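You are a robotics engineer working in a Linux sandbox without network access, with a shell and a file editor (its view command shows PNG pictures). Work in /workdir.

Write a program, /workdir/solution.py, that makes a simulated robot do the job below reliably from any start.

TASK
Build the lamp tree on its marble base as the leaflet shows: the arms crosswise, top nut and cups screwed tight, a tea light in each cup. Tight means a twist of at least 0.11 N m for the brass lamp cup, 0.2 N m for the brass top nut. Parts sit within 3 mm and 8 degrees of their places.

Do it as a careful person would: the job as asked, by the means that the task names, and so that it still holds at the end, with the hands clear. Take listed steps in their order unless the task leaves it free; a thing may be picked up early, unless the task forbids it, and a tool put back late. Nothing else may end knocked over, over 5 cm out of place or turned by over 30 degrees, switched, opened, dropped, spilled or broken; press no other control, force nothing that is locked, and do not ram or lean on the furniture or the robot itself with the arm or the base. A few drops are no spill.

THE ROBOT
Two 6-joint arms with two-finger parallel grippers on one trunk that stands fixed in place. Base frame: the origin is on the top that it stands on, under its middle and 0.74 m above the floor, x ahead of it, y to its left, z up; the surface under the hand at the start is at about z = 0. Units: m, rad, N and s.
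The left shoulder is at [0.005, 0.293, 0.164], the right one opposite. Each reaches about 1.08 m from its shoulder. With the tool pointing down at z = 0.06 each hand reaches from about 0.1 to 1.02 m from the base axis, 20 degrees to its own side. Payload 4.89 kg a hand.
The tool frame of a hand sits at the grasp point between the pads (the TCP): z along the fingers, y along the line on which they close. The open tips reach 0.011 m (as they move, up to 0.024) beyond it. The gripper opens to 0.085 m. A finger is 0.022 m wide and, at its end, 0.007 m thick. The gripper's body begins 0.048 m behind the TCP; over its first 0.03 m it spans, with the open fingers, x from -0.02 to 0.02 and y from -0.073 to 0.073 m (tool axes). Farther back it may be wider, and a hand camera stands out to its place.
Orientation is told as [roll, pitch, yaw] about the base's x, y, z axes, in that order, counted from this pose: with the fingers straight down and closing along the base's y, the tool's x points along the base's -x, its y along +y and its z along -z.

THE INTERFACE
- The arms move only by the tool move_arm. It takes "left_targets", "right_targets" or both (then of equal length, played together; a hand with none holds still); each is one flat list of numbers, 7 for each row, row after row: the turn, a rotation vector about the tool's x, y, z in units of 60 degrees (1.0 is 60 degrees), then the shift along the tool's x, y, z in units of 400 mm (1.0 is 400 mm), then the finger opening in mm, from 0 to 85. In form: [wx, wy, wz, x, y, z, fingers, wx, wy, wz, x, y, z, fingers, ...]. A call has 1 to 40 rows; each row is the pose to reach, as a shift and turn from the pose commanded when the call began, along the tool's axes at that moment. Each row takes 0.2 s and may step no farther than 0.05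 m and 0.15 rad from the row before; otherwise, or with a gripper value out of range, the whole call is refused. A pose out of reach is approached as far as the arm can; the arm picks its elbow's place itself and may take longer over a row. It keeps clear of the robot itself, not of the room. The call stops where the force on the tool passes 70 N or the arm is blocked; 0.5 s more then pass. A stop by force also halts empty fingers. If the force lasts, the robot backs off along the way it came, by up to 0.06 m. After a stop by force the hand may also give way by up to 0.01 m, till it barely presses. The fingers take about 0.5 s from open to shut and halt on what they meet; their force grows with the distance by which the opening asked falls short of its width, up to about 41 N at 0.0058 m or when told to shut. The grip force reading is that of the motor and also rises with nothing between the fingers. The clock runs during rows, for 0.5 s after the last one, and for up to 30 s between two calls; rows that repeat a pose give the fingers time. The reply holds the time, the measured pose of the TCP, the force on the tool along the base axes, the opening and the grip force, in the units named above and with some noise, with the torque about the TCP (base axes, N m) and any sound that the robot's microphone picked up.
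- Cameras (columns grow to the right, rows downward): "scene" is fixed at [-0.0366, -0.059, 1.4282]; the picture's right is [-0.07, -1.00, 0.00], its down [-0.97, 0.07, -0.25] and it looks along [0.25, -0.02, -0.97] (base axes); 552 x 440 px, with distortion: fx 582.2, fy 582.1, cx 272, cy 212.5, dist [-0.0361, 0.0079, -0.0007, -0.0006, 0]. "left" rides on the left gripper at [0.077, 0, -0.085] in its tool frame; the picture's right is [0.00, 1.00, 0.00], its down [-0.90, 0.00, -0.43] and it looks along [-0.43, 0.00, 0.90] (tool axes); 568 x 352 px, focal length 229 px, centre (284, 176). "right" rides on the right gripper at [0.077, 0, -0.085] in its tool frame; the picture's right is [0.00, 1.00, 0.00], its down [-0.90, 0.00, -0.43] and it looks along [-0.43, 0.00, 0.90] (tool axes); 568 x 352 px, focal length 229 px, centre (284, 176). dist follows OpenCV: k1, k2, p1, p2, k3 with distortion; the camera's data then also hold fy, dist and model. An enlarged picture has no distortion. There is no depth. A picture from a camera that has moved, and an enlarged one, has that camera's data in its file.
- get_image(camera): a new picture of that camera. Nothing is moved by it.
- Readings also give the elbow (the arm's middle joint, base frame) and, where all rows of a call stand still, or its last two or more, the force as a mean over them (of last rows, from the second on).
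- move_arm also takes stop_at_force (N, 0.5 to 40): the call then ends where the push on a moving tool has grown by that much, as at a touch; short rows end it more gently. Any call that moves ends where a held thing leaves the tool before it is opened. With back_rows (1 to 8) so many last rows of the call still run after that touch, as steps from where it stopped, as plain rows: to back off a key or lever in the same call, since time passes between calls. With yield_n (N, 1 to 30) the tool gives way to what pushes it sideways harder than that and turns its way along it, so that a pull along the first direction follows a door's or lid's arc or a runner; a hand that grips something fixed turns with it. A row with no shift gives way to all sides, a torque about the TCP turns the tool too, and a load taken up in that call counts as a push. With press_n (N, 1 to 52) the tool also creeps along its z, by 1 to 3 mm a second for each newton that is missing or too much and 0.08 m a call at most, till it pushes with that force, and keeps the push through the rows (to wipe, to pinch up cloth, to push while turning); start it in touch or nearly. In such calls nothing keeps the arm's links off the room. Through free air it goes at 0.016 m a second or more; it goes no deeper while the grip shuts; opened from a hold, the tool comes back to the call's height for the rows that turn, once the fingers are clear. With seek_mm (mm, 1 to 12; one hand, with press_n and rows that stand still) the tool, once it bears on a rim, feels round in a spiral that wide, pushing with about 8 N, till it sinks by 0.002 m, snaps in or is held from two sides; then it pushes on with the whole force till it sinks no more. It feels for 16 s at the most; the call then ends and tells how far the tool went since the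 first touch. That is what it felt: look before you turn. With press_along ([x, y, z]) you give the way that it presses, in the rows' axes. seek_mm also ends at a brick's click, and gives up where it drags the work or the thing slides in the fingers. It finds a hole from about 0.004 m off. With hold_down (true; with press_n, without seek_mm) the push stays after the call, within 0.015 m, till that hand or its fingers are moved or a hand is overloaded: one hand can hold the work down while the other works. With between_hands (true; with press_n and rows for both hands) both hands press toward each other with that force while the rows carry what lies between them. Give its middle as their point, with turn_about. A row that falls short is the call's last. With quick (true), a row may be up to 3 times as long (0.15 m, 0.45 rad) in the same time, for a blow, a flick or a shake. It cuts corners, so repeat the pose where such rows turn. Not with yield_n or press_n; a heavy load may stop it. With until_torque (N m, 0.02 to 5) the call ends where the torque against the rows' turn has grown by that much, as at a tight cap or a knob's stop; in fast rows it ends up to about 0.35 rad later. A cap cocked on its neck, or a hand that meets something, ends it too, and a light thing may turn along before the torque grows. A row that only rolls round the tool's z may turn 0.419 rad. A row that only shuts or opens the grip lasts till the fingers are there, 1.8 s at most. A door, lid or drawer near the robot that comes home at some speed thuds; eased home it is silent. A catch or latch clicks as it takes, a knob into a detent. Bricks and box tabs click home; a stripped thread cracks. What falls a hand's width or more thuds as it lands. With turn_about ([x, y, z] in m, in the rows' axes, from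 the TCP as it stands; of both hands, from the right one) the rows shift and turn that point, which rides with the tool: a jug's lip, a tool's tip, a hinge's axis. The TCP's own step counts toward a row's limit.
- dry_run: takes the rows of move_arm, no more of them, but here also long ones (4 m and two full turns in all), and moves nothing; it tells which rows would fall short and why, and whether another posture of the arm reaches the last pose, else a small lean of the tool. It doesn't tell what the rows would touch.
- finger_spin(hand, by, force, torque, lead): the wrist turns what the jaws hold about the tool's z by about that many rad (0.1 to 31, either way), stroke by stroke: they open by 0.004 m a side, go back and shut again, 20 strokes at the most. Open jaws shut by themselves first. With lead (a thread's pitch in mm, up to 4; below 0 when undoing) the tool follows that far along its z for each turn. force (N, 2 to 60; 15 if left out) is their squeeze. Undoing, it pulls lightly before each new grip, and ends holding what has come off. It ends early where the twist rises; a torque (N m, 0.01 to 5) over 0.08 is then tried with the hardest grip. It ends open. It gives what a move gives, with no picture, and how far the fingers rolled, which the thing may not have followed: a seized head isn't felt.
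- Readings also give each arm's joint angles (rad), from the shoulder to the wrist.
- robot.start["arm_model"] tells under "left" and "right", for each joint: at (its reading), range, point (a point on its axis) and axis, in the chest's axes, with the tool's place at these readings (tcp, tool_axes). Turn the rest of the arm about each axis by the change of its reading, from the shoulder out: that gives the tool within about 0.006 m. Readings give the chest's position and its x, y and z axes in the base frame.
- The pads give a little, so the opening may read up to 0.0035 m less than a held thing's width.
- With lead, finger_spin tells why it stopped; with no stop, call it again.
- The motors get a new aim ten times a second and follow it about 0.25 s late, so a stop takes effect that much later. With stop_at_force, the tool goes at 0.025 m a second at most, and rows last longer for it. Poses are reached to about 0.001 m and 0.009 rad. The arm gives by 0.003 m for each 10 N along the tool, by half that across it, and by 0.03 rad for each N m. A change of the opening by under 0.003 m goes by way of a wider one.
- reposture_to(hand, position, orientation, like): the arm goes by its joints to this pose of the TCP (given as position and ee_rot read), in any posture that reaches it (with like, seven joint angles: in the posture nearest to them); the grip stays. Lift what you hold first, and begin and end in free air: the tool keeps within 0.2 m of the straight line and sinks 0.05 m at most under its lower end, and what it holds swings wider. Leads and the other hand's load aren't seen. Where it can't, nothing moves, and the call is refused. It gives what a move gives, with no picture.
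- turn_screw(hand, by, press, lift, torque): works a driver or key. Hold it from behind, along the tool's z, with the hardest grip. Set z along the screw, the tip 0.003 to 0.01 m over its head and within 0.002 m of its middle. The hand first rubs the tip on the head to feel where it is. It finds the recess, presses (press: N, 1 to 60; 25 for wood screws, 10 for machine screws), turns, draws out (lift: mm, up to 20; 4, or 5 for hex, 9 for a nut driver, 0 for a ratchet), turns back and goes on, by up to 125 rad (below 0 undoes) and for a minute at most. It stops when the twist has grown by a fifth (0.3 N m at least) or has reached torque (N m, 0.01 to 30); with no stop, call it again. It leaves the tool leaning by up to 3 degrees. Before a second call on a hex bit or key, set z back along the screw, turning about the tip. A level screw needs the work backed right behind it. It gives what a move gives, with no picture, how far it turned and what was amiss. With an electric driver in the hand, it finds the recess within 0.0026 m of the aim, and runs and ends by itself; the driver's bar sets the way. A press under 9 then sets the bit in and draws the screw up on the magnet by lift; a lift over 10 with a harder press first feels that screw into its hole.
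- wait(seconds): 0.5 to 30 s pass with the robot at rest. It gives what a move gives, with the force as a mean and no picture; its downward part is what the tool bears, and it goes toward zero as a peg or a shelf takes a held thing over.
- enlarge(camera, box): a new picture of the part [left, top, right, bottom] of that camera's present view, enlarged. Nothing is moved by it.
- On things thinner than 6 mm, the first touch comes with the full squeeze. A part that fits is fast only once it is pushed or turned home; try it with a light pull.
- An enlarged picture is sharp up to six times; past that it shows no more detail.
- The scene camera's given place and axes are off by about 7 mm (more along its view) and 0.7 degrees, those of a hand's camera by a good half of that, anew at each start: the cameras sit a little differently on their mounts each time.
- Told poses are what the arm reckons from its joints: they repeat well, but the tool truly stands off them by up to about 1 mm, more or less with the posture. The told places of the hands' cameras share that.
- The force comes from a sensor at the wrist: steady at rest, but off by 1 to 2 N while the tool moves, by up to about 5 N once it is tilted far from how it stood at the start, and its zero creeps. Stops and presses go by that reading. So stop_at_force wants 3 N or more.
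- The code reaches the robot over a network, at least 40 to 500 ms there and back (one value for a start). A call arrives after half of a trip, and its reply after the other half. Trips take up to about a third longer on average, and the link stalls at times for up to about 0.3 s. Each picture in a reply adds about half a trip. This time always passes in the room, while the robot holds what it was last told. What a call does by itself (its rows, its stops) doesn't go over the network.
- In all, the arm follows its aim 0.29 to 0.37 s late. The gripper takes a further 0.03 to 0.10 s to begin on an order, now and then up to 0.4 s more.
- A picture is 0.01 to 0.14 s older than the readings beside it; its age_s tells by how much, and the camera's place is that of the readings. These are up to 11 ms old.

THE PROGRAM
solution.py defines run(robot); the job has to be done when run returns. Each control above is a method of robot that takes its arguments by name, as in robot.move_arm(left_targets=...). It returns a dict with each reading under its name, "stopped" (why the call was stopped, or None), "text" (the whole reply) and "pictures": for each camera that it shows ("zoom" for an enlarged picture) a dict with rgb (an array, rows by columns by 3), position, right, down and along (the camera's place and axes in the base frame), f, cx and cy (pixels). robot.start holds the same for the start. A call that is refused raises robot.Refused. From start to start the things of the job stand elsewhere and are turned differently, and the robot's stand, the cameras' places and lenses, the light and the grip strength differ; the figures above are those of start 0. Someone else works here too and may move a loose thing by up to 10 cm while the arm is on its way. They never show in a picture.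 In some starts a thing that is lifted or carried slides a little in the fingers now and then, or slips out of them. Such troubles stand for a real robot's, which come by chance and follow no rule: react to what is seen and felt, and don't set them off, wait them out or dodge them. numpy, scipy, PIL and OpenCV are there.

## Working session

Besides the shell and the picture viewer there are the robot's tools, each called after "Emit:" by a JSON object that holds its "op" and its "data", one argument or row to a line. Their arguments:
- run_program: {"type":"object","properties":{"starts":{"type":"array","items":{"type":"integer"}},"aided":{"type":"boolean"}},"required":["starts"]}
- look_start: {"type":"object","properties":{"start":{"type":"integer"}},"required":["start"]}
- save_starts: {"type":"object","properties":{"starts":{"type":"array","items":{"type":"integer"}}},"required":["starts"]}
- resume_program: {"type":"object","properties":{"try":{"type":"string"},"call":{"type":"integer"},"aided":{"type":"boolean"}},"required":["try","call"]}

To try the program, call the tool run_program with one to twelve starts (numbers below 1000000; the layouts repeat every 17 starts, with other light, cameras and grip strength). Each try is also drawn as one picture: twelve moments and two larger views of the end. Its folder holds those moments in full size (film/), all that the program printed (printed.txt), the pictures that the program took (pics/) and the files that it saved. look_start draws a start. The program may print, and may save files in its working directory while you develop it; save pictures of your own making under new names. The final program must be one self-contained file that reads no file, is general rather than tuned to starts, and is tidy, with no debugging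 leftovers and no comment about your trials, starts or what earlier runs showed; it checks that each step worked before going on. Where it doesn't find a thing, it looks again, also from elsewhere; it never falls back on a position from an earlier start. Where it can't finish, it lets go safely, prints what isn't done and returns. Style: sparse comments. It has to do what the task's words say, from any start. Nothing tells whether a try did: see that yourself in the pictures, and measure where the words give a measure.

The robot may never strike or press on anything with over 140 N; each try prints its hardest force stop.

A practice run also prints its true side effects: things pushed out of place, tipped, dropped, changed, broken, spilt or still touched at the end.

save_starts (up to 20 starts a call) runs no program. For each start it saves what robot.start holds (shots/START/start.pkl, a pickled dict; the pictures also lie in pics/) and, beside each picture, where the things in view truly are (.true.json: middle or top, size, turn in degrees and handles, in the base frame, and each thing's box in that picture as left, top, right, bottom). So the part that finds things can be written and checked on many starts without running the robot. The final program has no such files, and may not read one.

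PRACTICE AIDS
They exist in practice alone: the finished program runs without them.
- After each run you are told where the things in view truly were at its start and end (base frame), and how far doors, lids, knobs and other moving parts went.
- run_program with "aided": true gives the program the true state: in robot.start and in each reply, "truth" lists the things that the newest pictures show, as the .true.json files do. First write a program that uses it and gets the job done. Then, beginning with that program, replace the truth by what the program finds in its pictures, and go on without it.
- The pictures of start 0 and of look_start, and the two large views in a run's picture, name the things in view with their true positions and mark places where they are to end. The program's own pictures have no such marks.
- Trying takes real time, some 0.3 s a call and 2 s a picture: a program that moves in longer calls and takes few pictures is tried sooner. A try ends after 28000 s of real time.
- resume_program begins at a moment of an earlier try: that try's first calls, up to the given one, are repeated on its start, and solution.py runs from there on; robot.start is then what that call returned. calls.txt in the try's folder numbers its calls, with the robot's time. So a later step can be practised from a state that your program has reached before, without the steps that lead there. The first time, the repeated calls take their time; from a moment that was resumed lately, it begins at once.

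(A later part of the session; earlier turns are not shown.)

```bash
cd /workdir && cat src/g_rig.py src/h_table.py src/i_scene.py
```

```text
# ---------------------------------------------------------------- moving, feeling and looking

HANDS = ("left", "right")
OTHER_HAND = {"left": "right", "right": "left"}
WIDE_OPEN = 0.085
STILL = (np.zeros(3), np.zeros(3))


class Load:
    """A held part, with its pose in the tool frame."""

    def __init__(self, part, hold, tool):
        self.kind, self.hold = part.kind, hold
        self.note(part, tool)

    def note(self, part, tool):
        self.inside = Part(self.kind, tool[1].T @ (part.place - tool[0]), tool[1].T @ part.frame)

    def part(self, tool):
        return Part(self.kind, tool[0] + tool[1] @ self.inside.place, tool[1] @ self.inside.frame)

    def tool_for(self, place, yaw):
        """The tool's place and frame for setting the part down there."""
        frame = self.hold.part_frame(yaw) @ self.inside.frame.T
        return place - frame @ self.inside.place, frame

    def balls(self):
        balls = self.inside.balls()
        return np.c_[self.inside.at(balls[:, :3]), balls[:, 3]]


class Hand:
    """One hand's controls in terms of poses."""

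    def __init__(self, rig, name):
        self.rig, self.name, self.arm = rig, name, Arm(name, rig.reading)
        self.camera = Camera(rig.reading["pictures"][name], self.tool)
        self.asked, self.load = WIDE_OPEN, None

    @property
    def other(self):
        return self.rig.hands[OTHER_HAND[self.name]]

    def read(self, what):
        return np.array(self.rig.reading[f"{self.name}_{what}"])

    @property
    def tool(self):
        return self.read("position"), Rotation.from_euler("xyz", self.read("ee_rot")).as_matrix() @ DOWNWARD

    @property
    def pose(self):
        place, frame = self.tool
        return np.r_[place, yaw_and_tilt(frame)]

    @property
    def width(self):
        return float(self.read("grip_width"))

    @property
    def rolled(self):
        """The wrist's roll, counted clockwise."""
        return self.read("joint angles")[6] * self.arm.flip[1]

    def grips(self, hold):
        return -0.004 < self.width - hold.width < 0.002

    def balls(self):
        return self.arm.balls(*self.tool, self.width, np.delete(self.read("joint angles"), 2))

    def send(self, steps, **options):
        """Plays rows of (turn, shift) in the tool's axes; tells why they stopped, or None."""
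        rows = [[*np.divide(spin, np.pi / 3), *np.divide(shift, 0.4), 1000 * self.asked] for spin, shift in steps]
        stopped = self.rig.move({self.name + "_targets": np.ravel(rows).tolist(), **options})
        if self.load and not self.grips(self.load.hold):
            raise Trouble(f"the {self.load.kind} slipped out of the fingers")
        return stopped

    def go(self, goal, swing):
        """Moves straight to a pose, swinging the yaw about that far."""
        for _ in range(8):
            now, (place, frame) = self.pose, self.tool
            swing += wrap(goal[3] - now[3] - swing)
            poses = between(now, np.r_[goal[:3], now[3] + swing, goal[4]], 0.04, 0.12)
            if self.send([(turn_vector(frame.T @ tool_frame(*p[3:])), frame.T @ (p[:3] - place)) for p in poses[:22]]):
                raise Trouble(f"the {self.name} arm was stopped on its way")
            swing -= poses[:22][-1, 3] - now[3]
            miss = self.pose - goal
            if len(poses) <= 22 and np.linalg.norm(miss[:3]) < 0.004 and np.abs(wrap(miss[3:])).max() < 0.03:
                return
        raise NoWay(f"the {self.name} arm did not get to its place")

    def shift(self, offset, spin=(0, 0, 0), step=0.02, **options):
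        """Shifts and turns the tool, both given in the base frame."""
        frame = self.tool[1]
        count = int(np.clip(np.ceil(max(np.linalg.norm(offset) / step, np.linalg.norm(spin) / 0.12)), 1, 40))
        return self.send([(s * frame.T @ spin, s * frame.T @ offset) for s in np.arange(1, count + 1) / count], **options)

    def align(self, place, frame):
        """A short move, as exact as the arm's smallest steps allow."""
        for _ in range(3):
            self.rig.settle()
            now, facing = self.tool
            spin = turn_vector(frame @ facing.T)
            if abs(place - now).max() < 0.00065 and abs(spin).max() < 0.006:
                return
            if self.shift(place - now, spin):
                raise Trouble(f"the {self.name} arm was stopped on its way")
        if np.linalg.norm(place - self.tool[0]) > 0.003:
            raise NoWay(f"the {self.name} arm did not get to its place")

    def descend(self, place, frame):
        """Comes straight down to a pose, feeling its way."""
        self.align(np.r_[place[:2], self.pose[2]], frame)
        if self.shift(place - self.tool[0], step=0.004, stop_at_force=5):
            raise Trouble(f"the {self.name} hand met something on its way down")
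        self.align(place, frame)

    def twist(self, angle, axis, lead=0.0, step=0.14, **options):
        """Turns the tool clockwise round an upright axis, sinking by lead for each turn."""
        place, frame = self.tool
        angles = np.linspace(0, angle, int(np.clip(np.ceil(abs(angle) / step), 1, 40)) + 1)[1:]
        shifts = [axis + about_z(-a) @ (place - axis) - lead * a / (2 * np.pi) * UP - place for a in angles]
        return self.send([(-a * frame[2], frame.T @ shift) for a, shift in zip(angles, shifts)], **options)

    def roll(self, angle, step=0.4):
        angles = np.linspace(0, angle, int(abs(angle) / step) + 2)[1:]
        if self.send([(a * UP, np.zeros(3)) for a in angles]):
            raise Trouble(f"the {self.name} arm was stopped on its way")

    def grip(self, opening):
        if opening != self.asked:
            self.asked = opening
            self.send([STILL])

    def force(self):
        self.rig.settle()
        return self.read("ft_force")

    def torque(self):
        """The torque against a clockwise turn."""
        self.rig.settle()
        return self.read("ft_torque")[2]

    def view(self, pose):
        tool = pose[:3], tool_frame(*pose[3:])
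        balls = np.vstack([self.arm.balls(*tool, self.width), self.other.balls(), MAST])
        return View(self.camera, tool, balls, [self.load.part(tool)] if self.load else [])

    def picture(self, points=None):
        """A picture; with points, enlarged to hold them."""
        self.rig.settle()
        if points is None:
            data = self.rig.robot.get_image(camera=self.name)["pictures"][self.name]
        else:
            view = View(self.camera, self.tool, MAST, [])
            pixels = np.clip(view.project(np.reshape(points, (-1, 3))), 0, view.size)
            half = view.size / 2 * np.clip(((np.ptp(pixels, axis=0) + 6) / view.size).max(), 1 / 6, 1)
            middle = np.clip((pixels.min(0) + pixels.max(0)) / 2, half, view.size - half)
            box = np.round(np.r_[middle - half, middle + half]).astype(int).tolist()
            data = self.rig.robot.enlarge(camera=self.name, box=box)["pictures"]["zoom"]
        balls = np.vstack([self.balls(), self.other.balls(), MAST])
        return Picture(data, self.camera, self.tool[0], balls, [self.load.part(self.tool)] if self.load else [])


class Rig:
    """The robot with its newest readings."""

    def __init__(self, robot):
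        self.robot, self.reading, self.settled = robot, robot.start, True
        self.hands = {name: Hand(self, name) for name in HANDS}

    def move(self, arguments):
        try:
            self.reading, self.settled = self.robot.move_arm(**arguments), False
        except self.robot.Refused as refusal:
            raise Trouble(f"a move was refused ({refusal})") from refusal
        return self.reading["stopped"]

    def settle(self):
        if not self.settled:
            self.reading, self.settled = self.robot.wait(seconds=0.5), True


# ---------------------------------------------------------------- the table and what else stands on it

class Table:
    """A map of how often the cameras have seen the felt bare or covered, and the obstacles that follow from it."""

    CELL = 0.005
    XS, YS = np.arange(0.0, 1.0, CELL), np.arange(-1.1, 1.1, CELL)
    POINTS = np.dstack(np.broadcast_arrays(XS[:, None], YS, 0.0))

    def __init__(self, arms):
        self.clear()
        feet = [(arm.shoulder * arm.flip)[:2] for arm in arms]
        self.explained = np.any([np.linalg.norm(self.POINTS[..., :2] - foot, axis=2) < 0.1 for foot in feet + [(0, 0)]], 0)
        self.least = min(y for _, y in feet) - 0.115, max(y for _, y in feet) + 0.115, 0.55
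        self.bounds, self.prisms, self.far = self.least, [], np.ones(len(self.YS))

    def clear(self):
        self.felt, self.covered = (np.zeros(self.POINTS.shape[:2], int) for _ in range(2))

    def add(self, picture):
        pixels = np.round(picture.project(self.POINTS)).astype(int)
        shown = ((pixels >= 0) & (pixels < picture.size)).all(2) & ((self.POINTS - picture.eye) @ picture.axes[:, 2] > 0.05)
        shown &= np.linalg.norm((self.POINTS - picture.eye)[..., :2], axis=2) < 2 * picture.eye[2]
        columns, rows = np.clip(pixels, 0, picture.size - 1).transpose(2, 0, 1)
        shown &= ~picture.hidden()[rows, columns]
        felt = ndimage.binary_opening(picture.colours == FELT, iterations=2)[rows, columns]
        self.felt += shown & felt
        self.covered += shown & ~felt

    def update(self, parts):
        felt = 2 * self.felt > self.covered
        for part in parts:
            gaps = gap_to_prisms(self.POINTS + (part.place[2] + 0.005) * UP, np.array(part.prisms()[:1]))
            self.explained |= gaps < 0.015
            felt |= (gaps < 0.003) & (part.lowest < 0.005)
        patches = ndimage.label(ndimage.binary_opening(felt, iterations=2))[0]
        top = patches == 1 + np.argmax(np.bincount(patches.ravel(), minlength=2)[1:])
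        rows = top[(self.XS > 0.2) & (self.XS < 0.5) & top.any(1)]
        if not len(rows):
            return
        right, left = self.YS[rows.argmax(1)], self.YS[::-1][rows[:, ::-1].argmax(1)]
        far = np.where(top.any(0), self.XS[::-1][top[::-1].argmax(0)], 0)
        right, left, back = np.percentile(right, 35), np.percentile(left, 65), np.percentile(far[abs(self.YS) < 0.6], 90)
        self.bounds = min(right, self.least[0]), max(left, self.least[1]), max(back, self.least[2])
        within = (self.YS > right + 0.015) & (self.YS < left - 0.015)
        far = np.maximum(ndimage.median_filter(far, 5), 0.35)
        self.far = np.where((self.YS > right) & (self.YS < left), far, -1)
        self.prisms = self._leaning(far, within & (far < self.bounds[2] - 0.04))
        self.prisms += self._lying(within & (self.XS[:, None] < far - 0.01))

    def _leaning(self, far, blocked):
        """Whatever ends the felt before the back wall is taken to slope up from there."""
        prisms, back = [], self.bounds[2]
        for (run,) in ndimage.find_objects(ndimage.label(blocked)[0]):
            first = run.start
            for last in range(run.start, run.stop):
                if last + 1 == run.stop or np.ptp(far[first:last + 2]) > 0.011:
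                    front, low, high = far[first:last + 1].min(), self.YS[first], self.YS[last]
                    middle, half = ((front + back) / 2, (low + high) / 2), ((back - front) / 2, (high - low + self.CELL) / 2)
                    prisms.append(prism(middle, half, high=0.28, slope=1.45))
                    first = last + 1
        return prisms

    def _lying(self, area):
        unknown = area & (self.covered > 0) & (self.felt == 0) & ~self.explained
        mask = cv2.morphologyEx(unknown.astype(np.uint8), cv2.MORPH_OPEN, np.ones((3, 3)))
        prisms = []
        for outline in cv2.findContours(mask, cv2.RETR_EXTERNAL, cv2.CHAIN_APPROX_SIMPLE)[0]:
            middle, sides, angle = cv2.minAreaRect(self.POINTS[outline[:, 0, 1], outline[:, 0, 0], :2].astype(np.float32))
            prisms.append(prism(middle, np.divide(sides, 2), np.radians(angle), radius=self.CELL, high=0.035))
        return prisms

    def backdrop(self, picture):
        """A mask of where the picture looks past the end of the felt, at a wall or a leaflet."""
        x, y, _ = picture.on_level(np.indices(picture.size).transpose(1, 2, 0), 0).T
        return x > np.interp(y, self.YS, self.far) - 0.002

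    def bare(self, places, radius):
        """Whether the felt was seen free this far round each place."""
        room = ndimage.distance_transform_edt(np.pad(self.felt, 1))[1:-1, 1:-1] * self.CELL
        cells = np.round((places[:, :2] - self.POINTS[0, 0, :2]) / self.CELL).astype(int)
        return room[tuple(np.clip(cells, 0, np.array(room.shape) - 1).T)] > radius


# ---------------------------------------------------------------- what is where

COUNT = {"red bead": 1, "long arm": 1, "green bead": 1, "short arm": 1, "top nut": 1, "cup": 4, "tea light": 4}
CONVINCING, CONFIRMING = 0.57, 0.42
ARM_PLAY = 0.1  # rad
FAINTEST_WICK = 0.08
# How far a part leans once it has fallen over; a cup on its side rolls upright again.
FALLEN = {"red bead": (1.19, np.pi / 2), "green bead": (1.45,), "top nut": (1.78,),
          "cup": (np.pi,), "tea light": (np.pi / 2,)}


def match(picture, part, reach, covers, backdrop=False):
    """Fits a part that lies on the table; tells how well edges and colours then agree with it (0 to 1)."""
    fit([part], [picture], [reach, reach, 0.003, 0, 0, 0.06 if part.upright else 0.35], covers, pivot=part.middle)
    part.place = picture.eye + (part.place - picture.eye) * picture.eye[2] / (picture.eye[2] - part.lowest)
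    part.place[2] -= part.lowest
    support = fit([part], [picture], [0.001, 0.001, 0, 0, 0, 0.01], covers)
    return likeness(picture, part, picture.hidden(covers), backdrop) ** 0.75 * np.sqrt(support)


def match_any_way(picture, part, reach, covers, backdrop):
    """The same for a part that may have fallen over, or rolled up against something."""
    frames = [part.frame if part.upright else np.eye(3)]
    for lean in FALLEN.get(part.kind, ()):
        frames += list(tipped(np.arange(12 if lean < np.pi else 1) * np.pi / 6, lean))
    trials = [Part.resting(part.kind, part.middle, frame) for frame in frames]
    merits = [match(picture, trial, reach + 0.006, covers, backdrop) for trial in trials]
    merit, best = max(zip(merits, trials), key=lambda entry: entry[0] + 0.15 * entry[1].upright)
    if part.kind == "tea light":
        best = max(best, best.flipped(), key=lambda light: wick_contrast(picture, light) or FAINTEST_WICK)
    part.place, part.frame = best.place, best.frame
    return merit


def restack(tree):
    """Centres each part over the post or stud that it sits on."""
    studs = [part.stud(side) for part in tree if part.kind in BAR_REACH for side in (-1, 1)]
    for part in tree[1:]:
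        guide = tree[0].place if part.kind in POST_LEVELS else min(studs, key=lambda stud: np.linalg.norm(stud - part.place))
        part.place = np.r_[guide[:2], part.place[2]]


def fit_tree(tree, picture, reach):
    """Fits the base, then each arm within its play on the post; tells how well all edges then agree (0 to 1)."""
    base, before = tree[0], tree[0].copy()
    fit([base], [picture], [reach, reach, 0, 0, 0, 5 * reach], tree[1:])
    move_together(tree[1:], base.place - before.place, turn_vector(base.frame @ before.frame.T), before.place)
    restack(tree)
    for arm in [part for part in tree if part.kind in BAR_REACH]:
        branch = [arm] + [part for part in tree if part.kind not in POST_LEVELS and 0 < part.place[2] - arm.place[2] < 0.04]
        trial = [part.copy() for part in branch]
        move_together(trial, np.zeros(3), wrap(heading(base.frame) - heading(arm.frame), np.pi / 2) * UP)
        if fit(trial, [picture], [0, 0, 0, 0, 0, ARM_PLAY], [part for part in tree if part not in branch]) > 0.45:
            move_together(branch, np.zeros(3), turn_vector(trial[0].frame @ arm.frame.T))
    edges = Edges(picture, tree)
    return edges.support() if len(edges.points) > 12 else 0.0


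class Scene:
    """The tree, base first, and the loose parts, as last seen."""

    def __init__(self, arms):
        self.table, self.tree, self.loose = Table(arms), [], []
        self.tree_lost, self.last_seen, self.quarter = True, {}, None
        self.upset = False

    def finished_tree(self):
        """The tree as it will stand, as far as that is decided."""
        if self.quarter is None:
            return self.tree
        return self.tree + [seat.stand_in() for seat in planned_seats(self.tree[0], self.quarter)[len(self.tree) - 1:]]

    def lying(self, kind):
        return [part for part in self.loose if part.kind == kind]

    def missing(self):
        present = [part.kind for part in self.tree + self.loose]
        return [kind for kind, count in COUNT.items() if present.count(kind) < count]

    def forget(self, part):
        self.loose.remove(part)
        self.last_seen[part.kind] = part.place

    def look(self, hand, for_loose=True):
        """Brings all that the hand's camera shows up to date; returns the picture."""
        picture = hand.picture()
        self.table.add(picture)
        if self.tree_lost or bare_share(picture, self.tree[0], picture.hidden(self.tree[1:]), margin=0.004) > 0.02:
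            self._find_tree(hand, picture)
        hidden = picture.hidden(self.tree)
        for part in [part for part in self.loose if bare_share(picture, part, hidden) > 0.75]:
            self.forget(part)
        for kind in self.missing() * for_loose:
            self._find_loose(hand, picture, kind)
        self.table.update(self.tree + self.loose)
        return picture

    def _find_tree(self, hand, picture):
        self.tree_lost, trials = True, []
        for guess in [*slab_guesses(picture, picture.hidden()), *self.tree[:1]]:
            if not picture.shows(guess.at(SHAPES["base"][0].rings[2])).any():
                continue
            zoom = hand.picture(guess.surroundings(0.03))
            nearest = wrap(heading(guess.frame) - heading((self.tree or [guess])[0].frame), np.pi / 2)
            for spin in (nearest, nearest - np.copysign(np.pi / 2, nearest))[:1 + (len(self.tree) > 2)]:
                tree = [part.copy() for part in self.tree or [guess]]
                move_together(tree, guess.place - tree[0].place, spin * UP)
                support = fit_tree(tree, zoom, 0.014)
                trials.append((likeness(zoom, tree[0], zoom.hidden(tree[1:])) * np.sqrt(support) - 0.03 * abs(spin), tree))
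            if max(merit for merit, _ in trials) > 0.7:
                break
        merit, tree = max(trials, key=lambda trial: trial[0], default=(0, None))
        if merit > 0.4:
            self.tree, self.tree_lost = self.tree or tree, False
            for part, found in zip(self.tree, tree):
                part.place, part.frame = found.place, found.frame

    def _match(self, picture, part, reach):
        others = [other for other in self.tree + self.loose if other is not part]
        if self.upset:
            return match_any_way(picture, part, reach, others, self.table.backdrop(picture))
        return match(picture, part, reach, others)

    def _find_loose(self, hand, picture, kind):
        hidden, found = picture.hidden(self.tree + self.loose), []
        room = COUNT[kind] - [part.kind for part in self.tree + self.loose + picture.held].count(kind)
        least_size, least_likeness, backdrop = (0.35, 0.2, self.table.backdrop(picture)) if self.upset else (0.6, 0.4, False)
        for part in guesses(picture, kind, hidden | backdrop, least_size) if room else ():
            if shown_share(picture, part, hidden) > 0.8 and likeness(picture, part, hidden, backdrop) > least_likeness:
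                found.append((self._match(hand.picture(part.surroundings(0.025)), part, 0.012), part))
        for merit, part in sorted(found, key=lambda entry: -entry[0]):
            apart = all(np.linalg.norm(part.middle - other.middle) > 0.015 for other in self.loose)
            if room and merit > CONVINCING and apart:
                self.loose.append(part)
                room -= 1

    def refine(self, hand, part):
        """Measures a loose part from close by, unless the tree hides it; forgets it if it isn't there."""
        zoom = hand.picture(part.surroundings(0.014))
        hidden = zoom.hidden(self.tree)
        if shown_share(zoom, part, hidden) < 0.35 and bare_share(zoom, part, hidden) < 0.2:
            return True
        if self._match(zoom, part, 0.008) < CONFIRMING:
            self.forget(part)
        return part in self.loose
```

```bash
cd /workdir && cat src/j_hold.py src/k_move.py
```

```text
# ---------------------------------------------------------------- holds and seats

ALL_YAWS = np.arange(-np.pi, np.pi, np.pi / 24)


class Hold:
    """How the fingers take a part: they touch it at a height along it, at some depth behind their tips.

    The hand's tilt and the part's lean are those at picking up; both are less by turning at setting down.
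    Endwise, a part that lies on its side is taken by its two ends.
    """

    def __init__(self, kind, height, depth, tilt=0.0, along=0.0, aside=0.0, lean=0.0, turning=0.0, endwise=False):
        self.kind, self.tilt, self.lean = kind, tilt, lean
        self.width, self.spin = (HEIGHT[kind], np.pi / 2) if endwise else (WIDTH[kind], 0.0)
        self.touch = np.array([along, 0, height])
        self.foot = tool_frame(0.0, tilt) @ [aside, 0, fingertip(self.width) - depth] - self.part_frame(0.0) @ self.touch
        self.level = -Part(kind, np.zeros(3), self.part_frame(0.0)).lowest
        self.turned = Hold(kind, height, depth, tilt - turning, along, aside, lean - turning) if turning else self

    def part_frame(self, yaw):
        return tipped(yaw + self.spin, self.lean)

    def poses(self, place, yaws):
        """The hand's poses for the part with its foot at that place."""
        return np.c_[place - about_z(yaws) @ self.foot, yaws, np.full(len(yaws), self.tilt)]

    def pose(self, place, yaw):
        return self.poses(place, [yaw])[0]

    def tool(self, place, yaw):
        return self.pose(place, yaw)[:3], tool_frame(yaw, self.tilt)

    def yaws(self, part):
        """The hand's yaws that fit the way the part lies."""
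        if self.kind in BAR_REACH:
            return heading(part.frame) + np.array([0, np.pi])
        if abs(np.sin(self.lean)) < 0.2:
            return ALL_YAWS
        return np.arctan2(part.frame[1:2, 2], part.frame[0, 2]) + np.pi * (self.lean > 0) - self.spin


# The beads and the long arm are held so that the post passes beside the hand.
FITTING_HOLD = {hold.kind: hold for hold in (
    Hold("red bead", 0.02, 0.0085, tilt=-0.95), Hold("green bead", 0.0275, 0.0135, tilt=-0.69),
    Hold("long arm", 0.009, 0.005, tilt=0.15, along=-0.044), Hold("short arm", 0.008, 0.0057),
    Hold("top nut", 0.008, 0.005), Hold("cup", 0.017, 0.009), Hold("tea light", 0.0145, 0.004))}
# Where each round part is widest: the middle of that band and half its height.
BAND = {"red bead": (0.02, 0.003), "green bead": (0.0275, 0.003), "top nut": (0.007, 0.006), "cup": (0.017, 0.005),
        "tea light": (0.009, 0.008)}
END_DEPTH = {"red bead": 0.005, "green bead": 0.004, "tea light": -0.003}
FINGER_HALF, GREATEST_TURN = 0.011, 1.8


def toppled_hold(kind, tilt, lean, turning):
    """The hold that gets most of a toppled part's band between the pads and keeps the fingertips off the table."""
    height, half = BAND[kind]
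    aside, depth = np.array(list(product(np.arange(-0.008, 0.0081, 0.001), np.arange(-0.002, 0.0121, 0.001)))).T
    band = np.outer(np.linspace(-half, half, 9), tool_frame(0.0, tilt - lean)[2])
    merit = np.clip(np.minimum(FINGER_HALF - abs(aside + band[:, :1]), depth - band[:, 2:]), 0, 0.005).mean(0)
    for less, clearance in ((0, 0.002), (turning, 0.0)):
        touch = Part.resting(kind, np.zeros(3), tipped(0.0, lean - less)).at([0, 0, height])[2]
        x, _, z = tool_frame(0.0, tilt - less)[2]
        merit -= 2 * np.maximum(clearance - (touch - aside * x - FINGER_HALF * abs(x) + depth * z), 0)
    best = np.argmax(merit)
    return Hold(kind, height, depth[best], tilt, 0.0, aside[best], lean, turning)


def righting_holds(kind, lean):
    """Holds that bring a toppled part upright, or as near to that as the hand can turn."""
    turning = min(abs(lean), GREATEST_TURN)
    for high, sign in product((0.47, 0.4), (np.sign(lean), -np.sign(lean))):
        high = min(high * turning, 0.78)
        yield toppled_hold(kind, high if sign > 0 else high - turning, sign * abs(lean), sign * turning)


def shifting_holds(part):
    """Holds that serve to stand a part up or to bring it to a better place, the best first."""
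    kind, tilts = part.kind, (0, -0.3, 0.3, -0.6, 0.6, -0.9, 0.9)
    if not part.upright:
        yield from righting_holds(kind, part.lean)
        yield from (toppled_hold(kind, tilt, sign * part.lean, 0.0) for tilt, sign in product(tilts, (1, -1)))
        for tilt, sign in product(tilts, (1, -1)) if kind in END_DEPTH else ():
            yield Hold(kind, HEIGHT[kind] / 2, END_DEPTH[kind], tilt, lean=sign * np.pi / 2, endwise=True)
        return
    height = {"red bead": 0.02, "green bead": 0.0275, "cup": 0.017, "tea light": 0.012}.get(kind, 0.011)
    for tilt, along in product(tilts, (0, -0.045, 0.045) if kind in BAR_REACH else (0,)):
        depth = min(0.012, (height - 0.003 - 0.007 * abs(np.sin(tilt))) / np.cos(tilt))
        yield Hold(kind, height, depth, tilt, along, 0.004 * np.sign(tilt))


Thread = namedtuple("Thread", "pitch length needed ample step")
THREAD = {"top nut": Thread(0.00125, 0.0075, 0.2, 0.33, 0.07), "cup": Thread(0.001, 0.0035, 0.11, 0.24, 0.0175)}
POST_LEVELS = {"red bead": 0.032, "long arm": 0.072, "green bead": 0.087, "short arm": 0.142, "top nut": 0.157}


class Seat:
    """Where a part belongs: on which guide (the post, a stud or a cup), and how deep below that guide's top."""

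    def __init__(self, kind, guide, height, depth, along=0.0, yaws=None):
        self.kind, self.guide, self.height, self.depth, self.along, self.turns = kind, guide, height, depth, along, yaws
        self.standing_out = THREAD[kind].length if kind in THREAD else 0.0
        self.clear = max(depth, HEIGHT[kind]) + 0.03
        self.part, self.tried = None, False

    @property
    def place(self):
        return np.r_[self.guide.at([self.along, 0, 0])[:2], self.height]

    @property
    def entry(self):
        return self.place + self.depth * UP

    @property
    def yaws(self):
        return ALL_YAWS if self.turns is None else heading(self.guide.frame) + np.array(self.turns)

    def ring(self, radius):
        """Points round the guide's top."""
        rim = about_z(np.arange(8) * np.pi / 4) @ [radius, 0, 0]
        return np.vstack([self.entry + rim + 0.001 * UP, self.entry + rim - 0.007 * UP])

    def stand_in(self):
        return Part(self.kind, self.place, about_z(self.yaws[0]))


def on_post(kind, base, quarter):
    """quarter tells along which of the slab's edges the long arm runs."""
    turns = np.pi / 2 * (quarter + (kind == "short arm")) + np.array([0, np.pi]) if kind in BAR_REACH else None
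    return Seat(kind, base, POST_LEVELS[kind], TIP_TOP - POST_LEVELS[kind], yaws=turns)


def on_stud(arm, side):
    return Seat("cup", arm, arm.place[2] + BAR_TOP, HEIGHT[arm.kind] - BAR_TOP, side * (BAR_REACH[arm.kind] - STUD_INSET))


def in_cup(cup):
    return Seat("tea light", cup, cup.place[2] + CUP_FLOOR, HEIGHT["cup"] - CUP_FLOOR)


def planned_seats(base, quarter):
    """All seats in the leaflet's order, with stand-ins for their guides."""
    posts = [on_post(kind, base, quarter) for kind in POST_LEVELS]
    studs = [on_stud(seat.stand_in(), side) for seat in posts if seat.kind in BAR_REACH for side in (-1, 1)]
    return posts + studs + [in_cup(seat.stand_in()) for seat in studs]


# ---------------------------------------------------------------- getting about and searching

CRUISE, ALOFT = 0.265, 0.34  # heights that clear the tree, and the leaflets too
ARM_TO_ARM = 0.025


class Mover:
    """Moves one hand at a time while the other rests aloft."""

    def __init__(self, robot):
        self.rig = Rig(robot)
        self.hands = list(self.rig.hands.values())
        self.scene = Scene([hand.arm for hand in self.hands])
        self.rests = {}
        self.choose_rests()

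    def choose_rests(self):
        table = self.scene.table
        prisms = table.prisms + [prism for part in self.scene.finished_tree() for prism in part.prisms()]
        for hand in self.hands:
            poses = np.array([[0.33, -y * hand.arm.flip[1], 0.55, 0, 0] for y in np.arange(0.48, 0.1, -0.02)])
            slack = Space(hand.arm, hand_balls(WIDE_OPEN), prisms, MAST, table.bounds).slack(poses)
            self.rests[hand] = poses[np.argmax(np.minimum(slack, 0.025))]

    def space(self, hand, tool_balls, parts, other_balls=None):
        """The room among those parts; unless told otherwise, the other arm is taken to be at rest."""
        if other_balls is None:
            rest = self.rests[hand.other]
            other_balls = hand.other.arm.balls(rest[:3], tool_frame(*rest[3:]), hand.other.width)
        table = self.scene.table
        prisms = table.prisms + [prism for part in parts for prism in part.prisms()]
        return Space(hand.arm, tool_balls, prisms, np.vstack([MAST, other_balls + [0, 0, 0, ARM_TO_ARM]]), table.bounds)

    def present_space(self, hand, other_balls=None):
        tool_balls = np.vstack([hand_balls(hand.width)] + ([hand.load.balls()] if hand.load else []))
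        return self.space(hand, tool_balls, self.scene.tree + self.scene.loose, other_balls)

    def raised(self, hand, pose, top=CRUISE):
        """The pose lifted toward that height as far as there is room."""
        poses = between(pose, np.r_[pose[:2], max(pose[2], top), pose[3:]])
        own, *slack = self.present_space(hand).slack(np.vstack([pose, poses]))
        return np.vstack([pose, poses[np.logical_and.accumulate(slack >= np.clip(own - 0.002, -0.05, 0.008))]])[-1]

    def lift_out(self, hand):
        rise = self.raised(hand, hand.pose)[2] - hand.pose[2]
        if rise > 0.005:
            hand.shift(rise * UP, step=0.005, stop_at_force=10)

    def _way(self, hand, start, goal):
        space, rest = self.present_space(hand, hand.other.balls()), self.rests[hand]
        for wanted in (0.018, 0.008):
            corners = space.route(start, goal, wanted)
            if corners:
                return corners
        back = space.route(start, rest, 0.006)
        forth = back and space.route(back[-1], goal, 0.006)
        if not forth:
            raise NoWay(f"the {hand.name} arm has no clear way")
        return back + forth

    def _move(self, hand, goal):
        """Long ways lead over the top of the tree, wherever it may stand by then."""
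        far = np.linalg.norm(goal[:2] - hand.pose[:2]) > 0.13 or abs(wrap(goal[3] - hand.pose[3])) > 0.8
        for aim in [self.raised(hand, hand.pose), self.raised(hand, goal)] * int(far) + [goal]:
            last = hand.pose
            if np.abs(wrap(aim - last)).max() > 0.004:
                for corner in self._way(hand, last, aim):
                    try:
                        hand.go(corner, corner[3] - last[3])
                    except NoWay:
                        hand.go(last, (last[3] - corner[3]) / 2)
                        raise
                    last = corner

    def rest(self, hand):
        if np.linalg.norm(hand.pose[:3] - self.rests[hand][:3]) > 0.01:
            self._move(hand, self.rests[hand])

    def travel(self, hand, goal):
        self.choose_rests()
        self.rest(hand.other)
        self._move(hand, goal)

    def viewpoint(self, hand, poses, points, covers=()):
        """Among the free poses, the first that shows the points about as well as any; or None."""
        best, most = None, 0.4
        for pose in poses[self.present_space(hand).slack(poses) > 0.01]:
            share = hand.view(pose).shows(points, covers).mean()
            if share > most + 0.1:
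                best, most = pose, share
            if most > 0.9:
                break
        return best

    def search(self, found, near=None, views=12, for_loose=True):
        """Looks from one place after another, wherever most is still unseen, until found() holds."""
        if found():
            return True
        right, left, back = self.scene.table.bounds
        spots = np.array(list(product(np.arange(0.08, back, 0.04), np.arange(right + 0.02, left, 0.04), [0.02])))
        unseen = np.ones(len(spots)) if near is None else 0.05 + np.exp(-((spots - near) ** 2).sum(1) / 0.15 ** 2)
        ahead, across = np.arange(0.22, back - 0.08, 0.11), np.arange(right + 0.1, left - 0.1, 0.13)
        poses = np.array(list(product(ahead, across, [0.38], (0, -1.7, 1.7), [-0.3])))
        options = []
        for hand in [hand for hand in self.hands if not hand.other.load]:
            for pose in poses[self.present_space(hand).slack(poses) > 0.02]:
                view = hand.view(pose)
                close = np.linalg.norm((spots - view.eye)[:, :2], axis=1) < 0.3
                options.append((hand, pose, view.shows(spots, self.scene.tree) & close))
        for _ in range(min(views, len(options))):
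            gains = [(unseen @ shown) / (1 + np.linalg.norm(hand.pose[:3] - pose[:3])) for hand, pose, shown in options]
            hand, pose, shown = options.pop(int(np.argmax(gains)))
            self.travel(hand, pose)
            self.scene.look(hand, for_loose)
            unseen[shown] *= 0.2
            if found():
                return True
        return False

    def find_tree(self, for_loose=True):
        near = self.scene.tree[0].place if self.scene.tree else None
        if not self.search(lambda: not self.scene.tree_lost, near, for_loose=for_loose):
            raise Trouble("the marble base was not found")

    def overlook(self, hand, for_loose):
        self.travel(hand, np.array([0.33, -0.25 * hand.arm.flip[1], 0.42, 0, -0.3]))
        self.scene.look(hand, for_loose)

    def calibrate(self, hand):
        offsets = sorted(product(np.arange(-0.15, 0.16, 0.05), np.arange(-0.15, 0.16, 0.05), (0, 0.4, -0.4)),
                         key=lambda offset: np.hypot(*offset[:2]) + 0.1 * abs(offset[2]))
        for attempt in range(4):
            self.find_tree(for_loose=False)
            base, pictures = self.scene.tree[0], []
            mount = hand.camera.place, hand.camera.axes
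            for yaw in (-2, 0, 2):
                poses = np.array([[*base.place[:2] + (x, y), 0.27 + 0.02 * attempt, yaw + swing, 0]
                                  for x, y, swing in offsets])
                pose = self.viewpoint(hand, poses, base.at(SHAPES["base"][0].rings[2]) + 0.003 * UP)
                if pose is not None:
                    self.travel(hand, pose)
                    pictures.append(hand.picture(base.surroundings(0.02)))
            if pictures and calibrate(base, pictures):
                return
            hand.camera.place, hand.camera.axes = mount
            self.scene.tree_lost = True
        raise Trouble(f"the {hand.name} camera could not be calibrated")

    def survey(self):
        """Finds the base, calibrates both cameras on it, then maps the table and the parts."""
        for hand in self.hands:
            if hand.pose[2] < ALOFT - 0.005:
                hand.shift((ALOFT - hand.pose[2]) * UP)
        first = max(self.hands, key=lambda hand: -hand.pose[1] * hand.arm.flip[1])
        for hand in (first.other, first):
            hand.grip(WIDE_OPEN)
            self.overlook(hand, for_loose=False)
        self.calibrate(first)
        self.calibrate(first.other)
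        self.scene.table.clear()
        for hand in (first.other, first):
            self.overlook(hand, for_loose=True)
        self.search(lambda: not self.scene.missing(), views=6)
        self.choose_rests()
```

```bash
cd /workdir && cat src/l_handle.py
```

```text
# ---------------------------------------------------------------- picking up and putting down

HOVER, PICK_PLAY, RELEASE_PLAY = 0.06, 0.016, 0.009
TIGHT, ROOMY = 0.003, 0.012
SIDE_GIVE = 0.00015  # metres for each newton
Approach = namedtuple("Approach", "room yaw swing")


class Handler(Mover):
    def __init__(self, robot):
        super().__init__(robot)
        self.dead_ends = set()

    def room_above(self, hand, hold, place, yaws, play, parts, rise=HOVER):
        """For each yaw, the least clearance on the way straight down to the place."""
        heights = np.linspace(0, rise, int(rise / 0.035) + 2)
        poses = np.vstack([hold.poses(place + height * UP, yaws) for height in heights])
        return self.space(hand, hand_balls(hold.width + play), parts).slack(poses).reshape(len(heights), -1).min(0)

    @staticmethod
    def best_yaw(hand, yaws, rooms, swing=0.0):
        best = np.argmax(np.minimum(rooms, ROOMY) + 0.02 * np.minimum(rooms, 0.03) - 0.0003 * abs(wrap(yaws - hand.pose[3])))
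        return Approach(min(rooms[best], ROOMY), yaws[best], swing)

    def pick_approach(self, hand, part, hold, rises=(CRUISE, HOVER), tree=None):
        """The best yaw for taking a part, with the way above it free for the first of the rises that allows one."""
        yaws = hold.yaws(part)
        if (hand, hold.tilt, part) in self.dead_ends or abs(abs(hold.lean) - part.lean) > 0.3 + 0.1 * hold.spin:
            return Approach(-1, yaws[0], 0.0)
        others = [other for other in (tree or self.scene.tree) + self.scene.loose if other is not part]
        for rise in rises:
            approach = self.best_yaw(hand, yaws, self.room_above(hand, hold, part.place, yaws, PICK_PLAY, others, rise))
            if approach.room > TIGHT:
                break
        return approach

    def come_over(self, hand, part, hold):
        """Returns the yaw at which the hand then hovers, or None if the part isn't where it can be taken so."""
        scene, yaw = self.scene, self.pick_approach(hand, part, hold).yaw
        self.travel(hand, self.raised(hand, hold.pose(part.place + HOVER * UP, yaw)))
        scene.look(hand)
        for _ in range(3):
            approach, expected = self.pick_approach(hand, part, hold), part.place
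            if part not in scene.loose or scene.tree_lost or approach.room <= TIGHT:
                break
            self.travel(hand, hold.pose(expected + HOVER * UP, approach.yaw))
            if scene.refine(hand, part) and np.linalg.norm(part.place - expected) < 0.004:
                return nearest_angle(hold.yaws(part), approach.yaw)
        return None

    def pick(self, hand, part, hold):
        """Returns False if the part turns out not to lie where it can be taken so."""
        hand.grip(hold.width + PICK_PLAY)
        try:
            yaw = self.come_over(hand, part, hold)
            if yaw is None:
                return False
            held = Part.resting(part.kind, part.middle, hold.part_frame(yaw))
            hand.descend(*hold.tool(held.place, yaw))
        except NoWay:
            self.dead_ends.add((hand, hold.tilt, part))
            self.lift_out(hand)
            return False
        self.scene.forget(part)
        hand.grip(0.0)
        if not hand.grips(hold):
            raise Trouble(f"the fingers missed the {part.kind}")
        hand.load = Load(held, hold.turned, hand.tool)
        pose = hand.pose
        hand.shift(max(self.raised(hand, pose, pose[2] + HOVER)[2] - pose[2], 0.01) * UP)
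        return True

    def inspect(self, hand):
        """Measures how the load sits in the fingers; returns whether the picture shows that clearly."""
        load = hand.load
        part, frame = load.part(hand.tool), hand.tool[1]
        zoom = hand.picture(part.surroundings(0.008))
        zoom.held, trials = [], []
        slides = [(0.0015, 0.02, 0.006), (0.005, 0.1, 0.006), (0.012, 0.3, 0.006)]
        for shift, nod, lean in slides + [(0.005, 0.1, 0.12)] * (load.kind not in BAR_REACH):
            trial = part.copy()
            doubt = [shift, 0.0015, shift, lean, nod, lean]
            support = fit([trial], [zoom], doubt, axes=frame, pivot=part.at(load.hold.touch))
            trials.append((support - 10 * np.linalg.norm(trial.place - part.place) - 0.4 * lean, support, trial))
        _, support, part = max(trials, key=lambda trial: trial[0])
        if support > 0.5:
            load.note(part, hand.tool)
        return support > 0.5

    def lower(self, hand, height, depth=0.0, beyond=0.007):
        """Lets the load down toward that height, or a little beyond, giving way to what guides it over the given depth.

        Returns how far above that height it comes to rest.
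        """
        unloaded, jams = hand.force(), 0
        gap = hand.load.part(hand.tool).place[2] - height
        while jams < 4:
            if 0.012 < gap < depth - 0.016:
                way, step = min(gap - 0.006, 0.05), 0.004
            else:
                way, step = np.clip(gap + 0.003, 0.003, 0.022), 0.001
            stopped = hand.shift(-way * UP, step=step, stop_at_force=4 + jams)
            push = hand.force() - unloaded
            before, gap = gap, hand.load.part(hand.tool).place[2] - height
            if gap < 0.0018 and (stopped or push[2] > 2):
                break
            if gap < -beyond:
                raise Trouble(f"the {hand.load.kind} found nothing to rest on")
            jams += bool(stopped) or gap > before - way / 2
            if stopped or np.linalg.norm(push[:2]) > 1:
                hand.shift(SIDE_GIVE * np.r_[push[:2], 2 * max(push[2], 0)])
        return gap

    @staticmethod
    def let_go(hand, hold, rise):
        hand.load = None
        hand.grip(hold.width + RELEASE_PLAY)
        hand.shift(rise * UP)

    def free_spot(self, hand, hold, takers):
        """A place and yaw at which the hand can set a part down so that one of the takers can go on with it."""
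        table, parts = self.scene.table, self.scene.finished_tree() + self.scene.loose
        prisms = np.array(table.prisms + [prism for part in parts for prism in part.prisms()])
        prisms[:, 6] = 0
        places = table.POINTS[24::5, ::5].reshape(-1, 3)
        places = places[table.bare(places, 0.035)]
        gaps = gap_to_prisms(places, prisms)
        cost = np.linalg.norm(places[:, :2] - hand.pose[:2], axis=1) - 4 * np.minimum(gaps, 0.07)
        cost += 2 * np.maximum(0.3 - places[:, 0], 0)
        outline = hold.part_frame(ALL_YAWS) @ Part(hold.kind, np.zeros(3)).balls()[:, :3].T * [[1], [1], [0]]
        then = next(righting_holds(hold.kind, hold.lean)) if hold.lean else FITTING_HOLD[hold.kind]
        order = np.argsort(cost)
        for place in places[np.r_[order[:150:3], order[150::9]]] + hold.level * UP:
            points = (place + outline.transpose(0, 2, 1)).reshape(-1, 3)
            free = table.bare(points, 0.024) & (gap_to_prisms(points, prisms) > 0.035)
            rooms = np.where(free.reshape(len(ALL_YAWS), -1).all(1), 1.0, -1.0)
            if rooms.max() > 0:
                rooms = np.minimum(rooms, self.room_above(hand, hold, place, ALL_YAWS, RELEASE_PLAY, parts, CRUISE))
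            if rooms.max() > 0.01 and takers:
                again = np.max([self.room_above(taker, then, place, ALL_YAWS + hold.spin, PICK_PLAY, parts, CRUISE)
                                for taker in takers], 0)
                if hold.kind in BAR_REACH:
                    again = np.maximum(again, np.roll(again, len(again) // 2))
                rooms = np.minimum(rooms, again if hold.kind in BAR_REACH or hold.lean else again.max())
            if rooms.max() > 0.01:
                return place, self.best_yaw(hand, ALL_YAWS, rooms).yaw
        return None

    def set_down(self, hand, takers=()):
        load, checked = hand.load, None
        for _ in range(4):
            spot = self.free_spot(hand, load.hold, takers) or self.free_spot(hand, load.hold, ())
            if spot is None:
                raise Trouble(f"there is no free place for the {load.kind}")
            if checked is not None and np.linalg.norm(spot[0] - checked) < 0.06:
                break
            self.travel(hand, self.raised(hand, load.hold.pose(spot[0] + HOVER * UP, spot[1])))
            self.scene.look(hand)
            checked = spot[0]
        place, yaw = spot
        self.travel(hand, load.hold.pose(place + HOVER * UP, yaw))
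        self.inspect(hand)
        hand.descend(*load.tool_for(place + 0.015 * UP, yaw))
        self.lower(hand, place[2], beyond=0.03)
        self.let_go(hand, load.hold, HOVER)
        if load.hold.lean:
            self.scene.last_seen[load.kind] = place
            self.lift_out(hand)
            self.scene.look(hand)
        else:
            self.scene.loose.append(Part(load.kind, place, about_z(yaw)))

    def bring_nearer(self, parts, takers):
        """Moves one of some like parts on toward where a taker can pick it up for fitting; False if no hand can."""
        options = [(rank, hold, part) for part in parts for rank, hold in enumerate(shifting_holds(part))]
        options.sort(key=lambda option: option[0])
        for (rise, least), (_, hold, part), hand in product(((CRUISE, 0.008), (HOVER, TIGHT)), options, self.hands):
            wanted = self.hands if hold.turned.lean else takers
            if self.pick_approach(hand, part, hold, [rise]).room > least and self.free_spot(hand, hold.turned, wanted):
                if self.pick(hand, part, hold):
                    self.set_down(hand, wanted)
                return True
        return False

    def rescue(self):
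        """Brings nearer the parts to which the finished tree would bar the way from above."""
        def within_reach(part):
            return any(self.pick_approach(hand, part, hold, [CRUISE], self.scene.finished_tree()).room > TIGHT
                       for hold, hand in product(shifting_holds(part), self.hands))

        for _ in range(len(self.scene.loose)):
            stranded = (part for part in list(self.scene.loose) if not within_reach(part))
            if not any(self.bring_nearer([part], self.hands) for part in stranded):
                return
```

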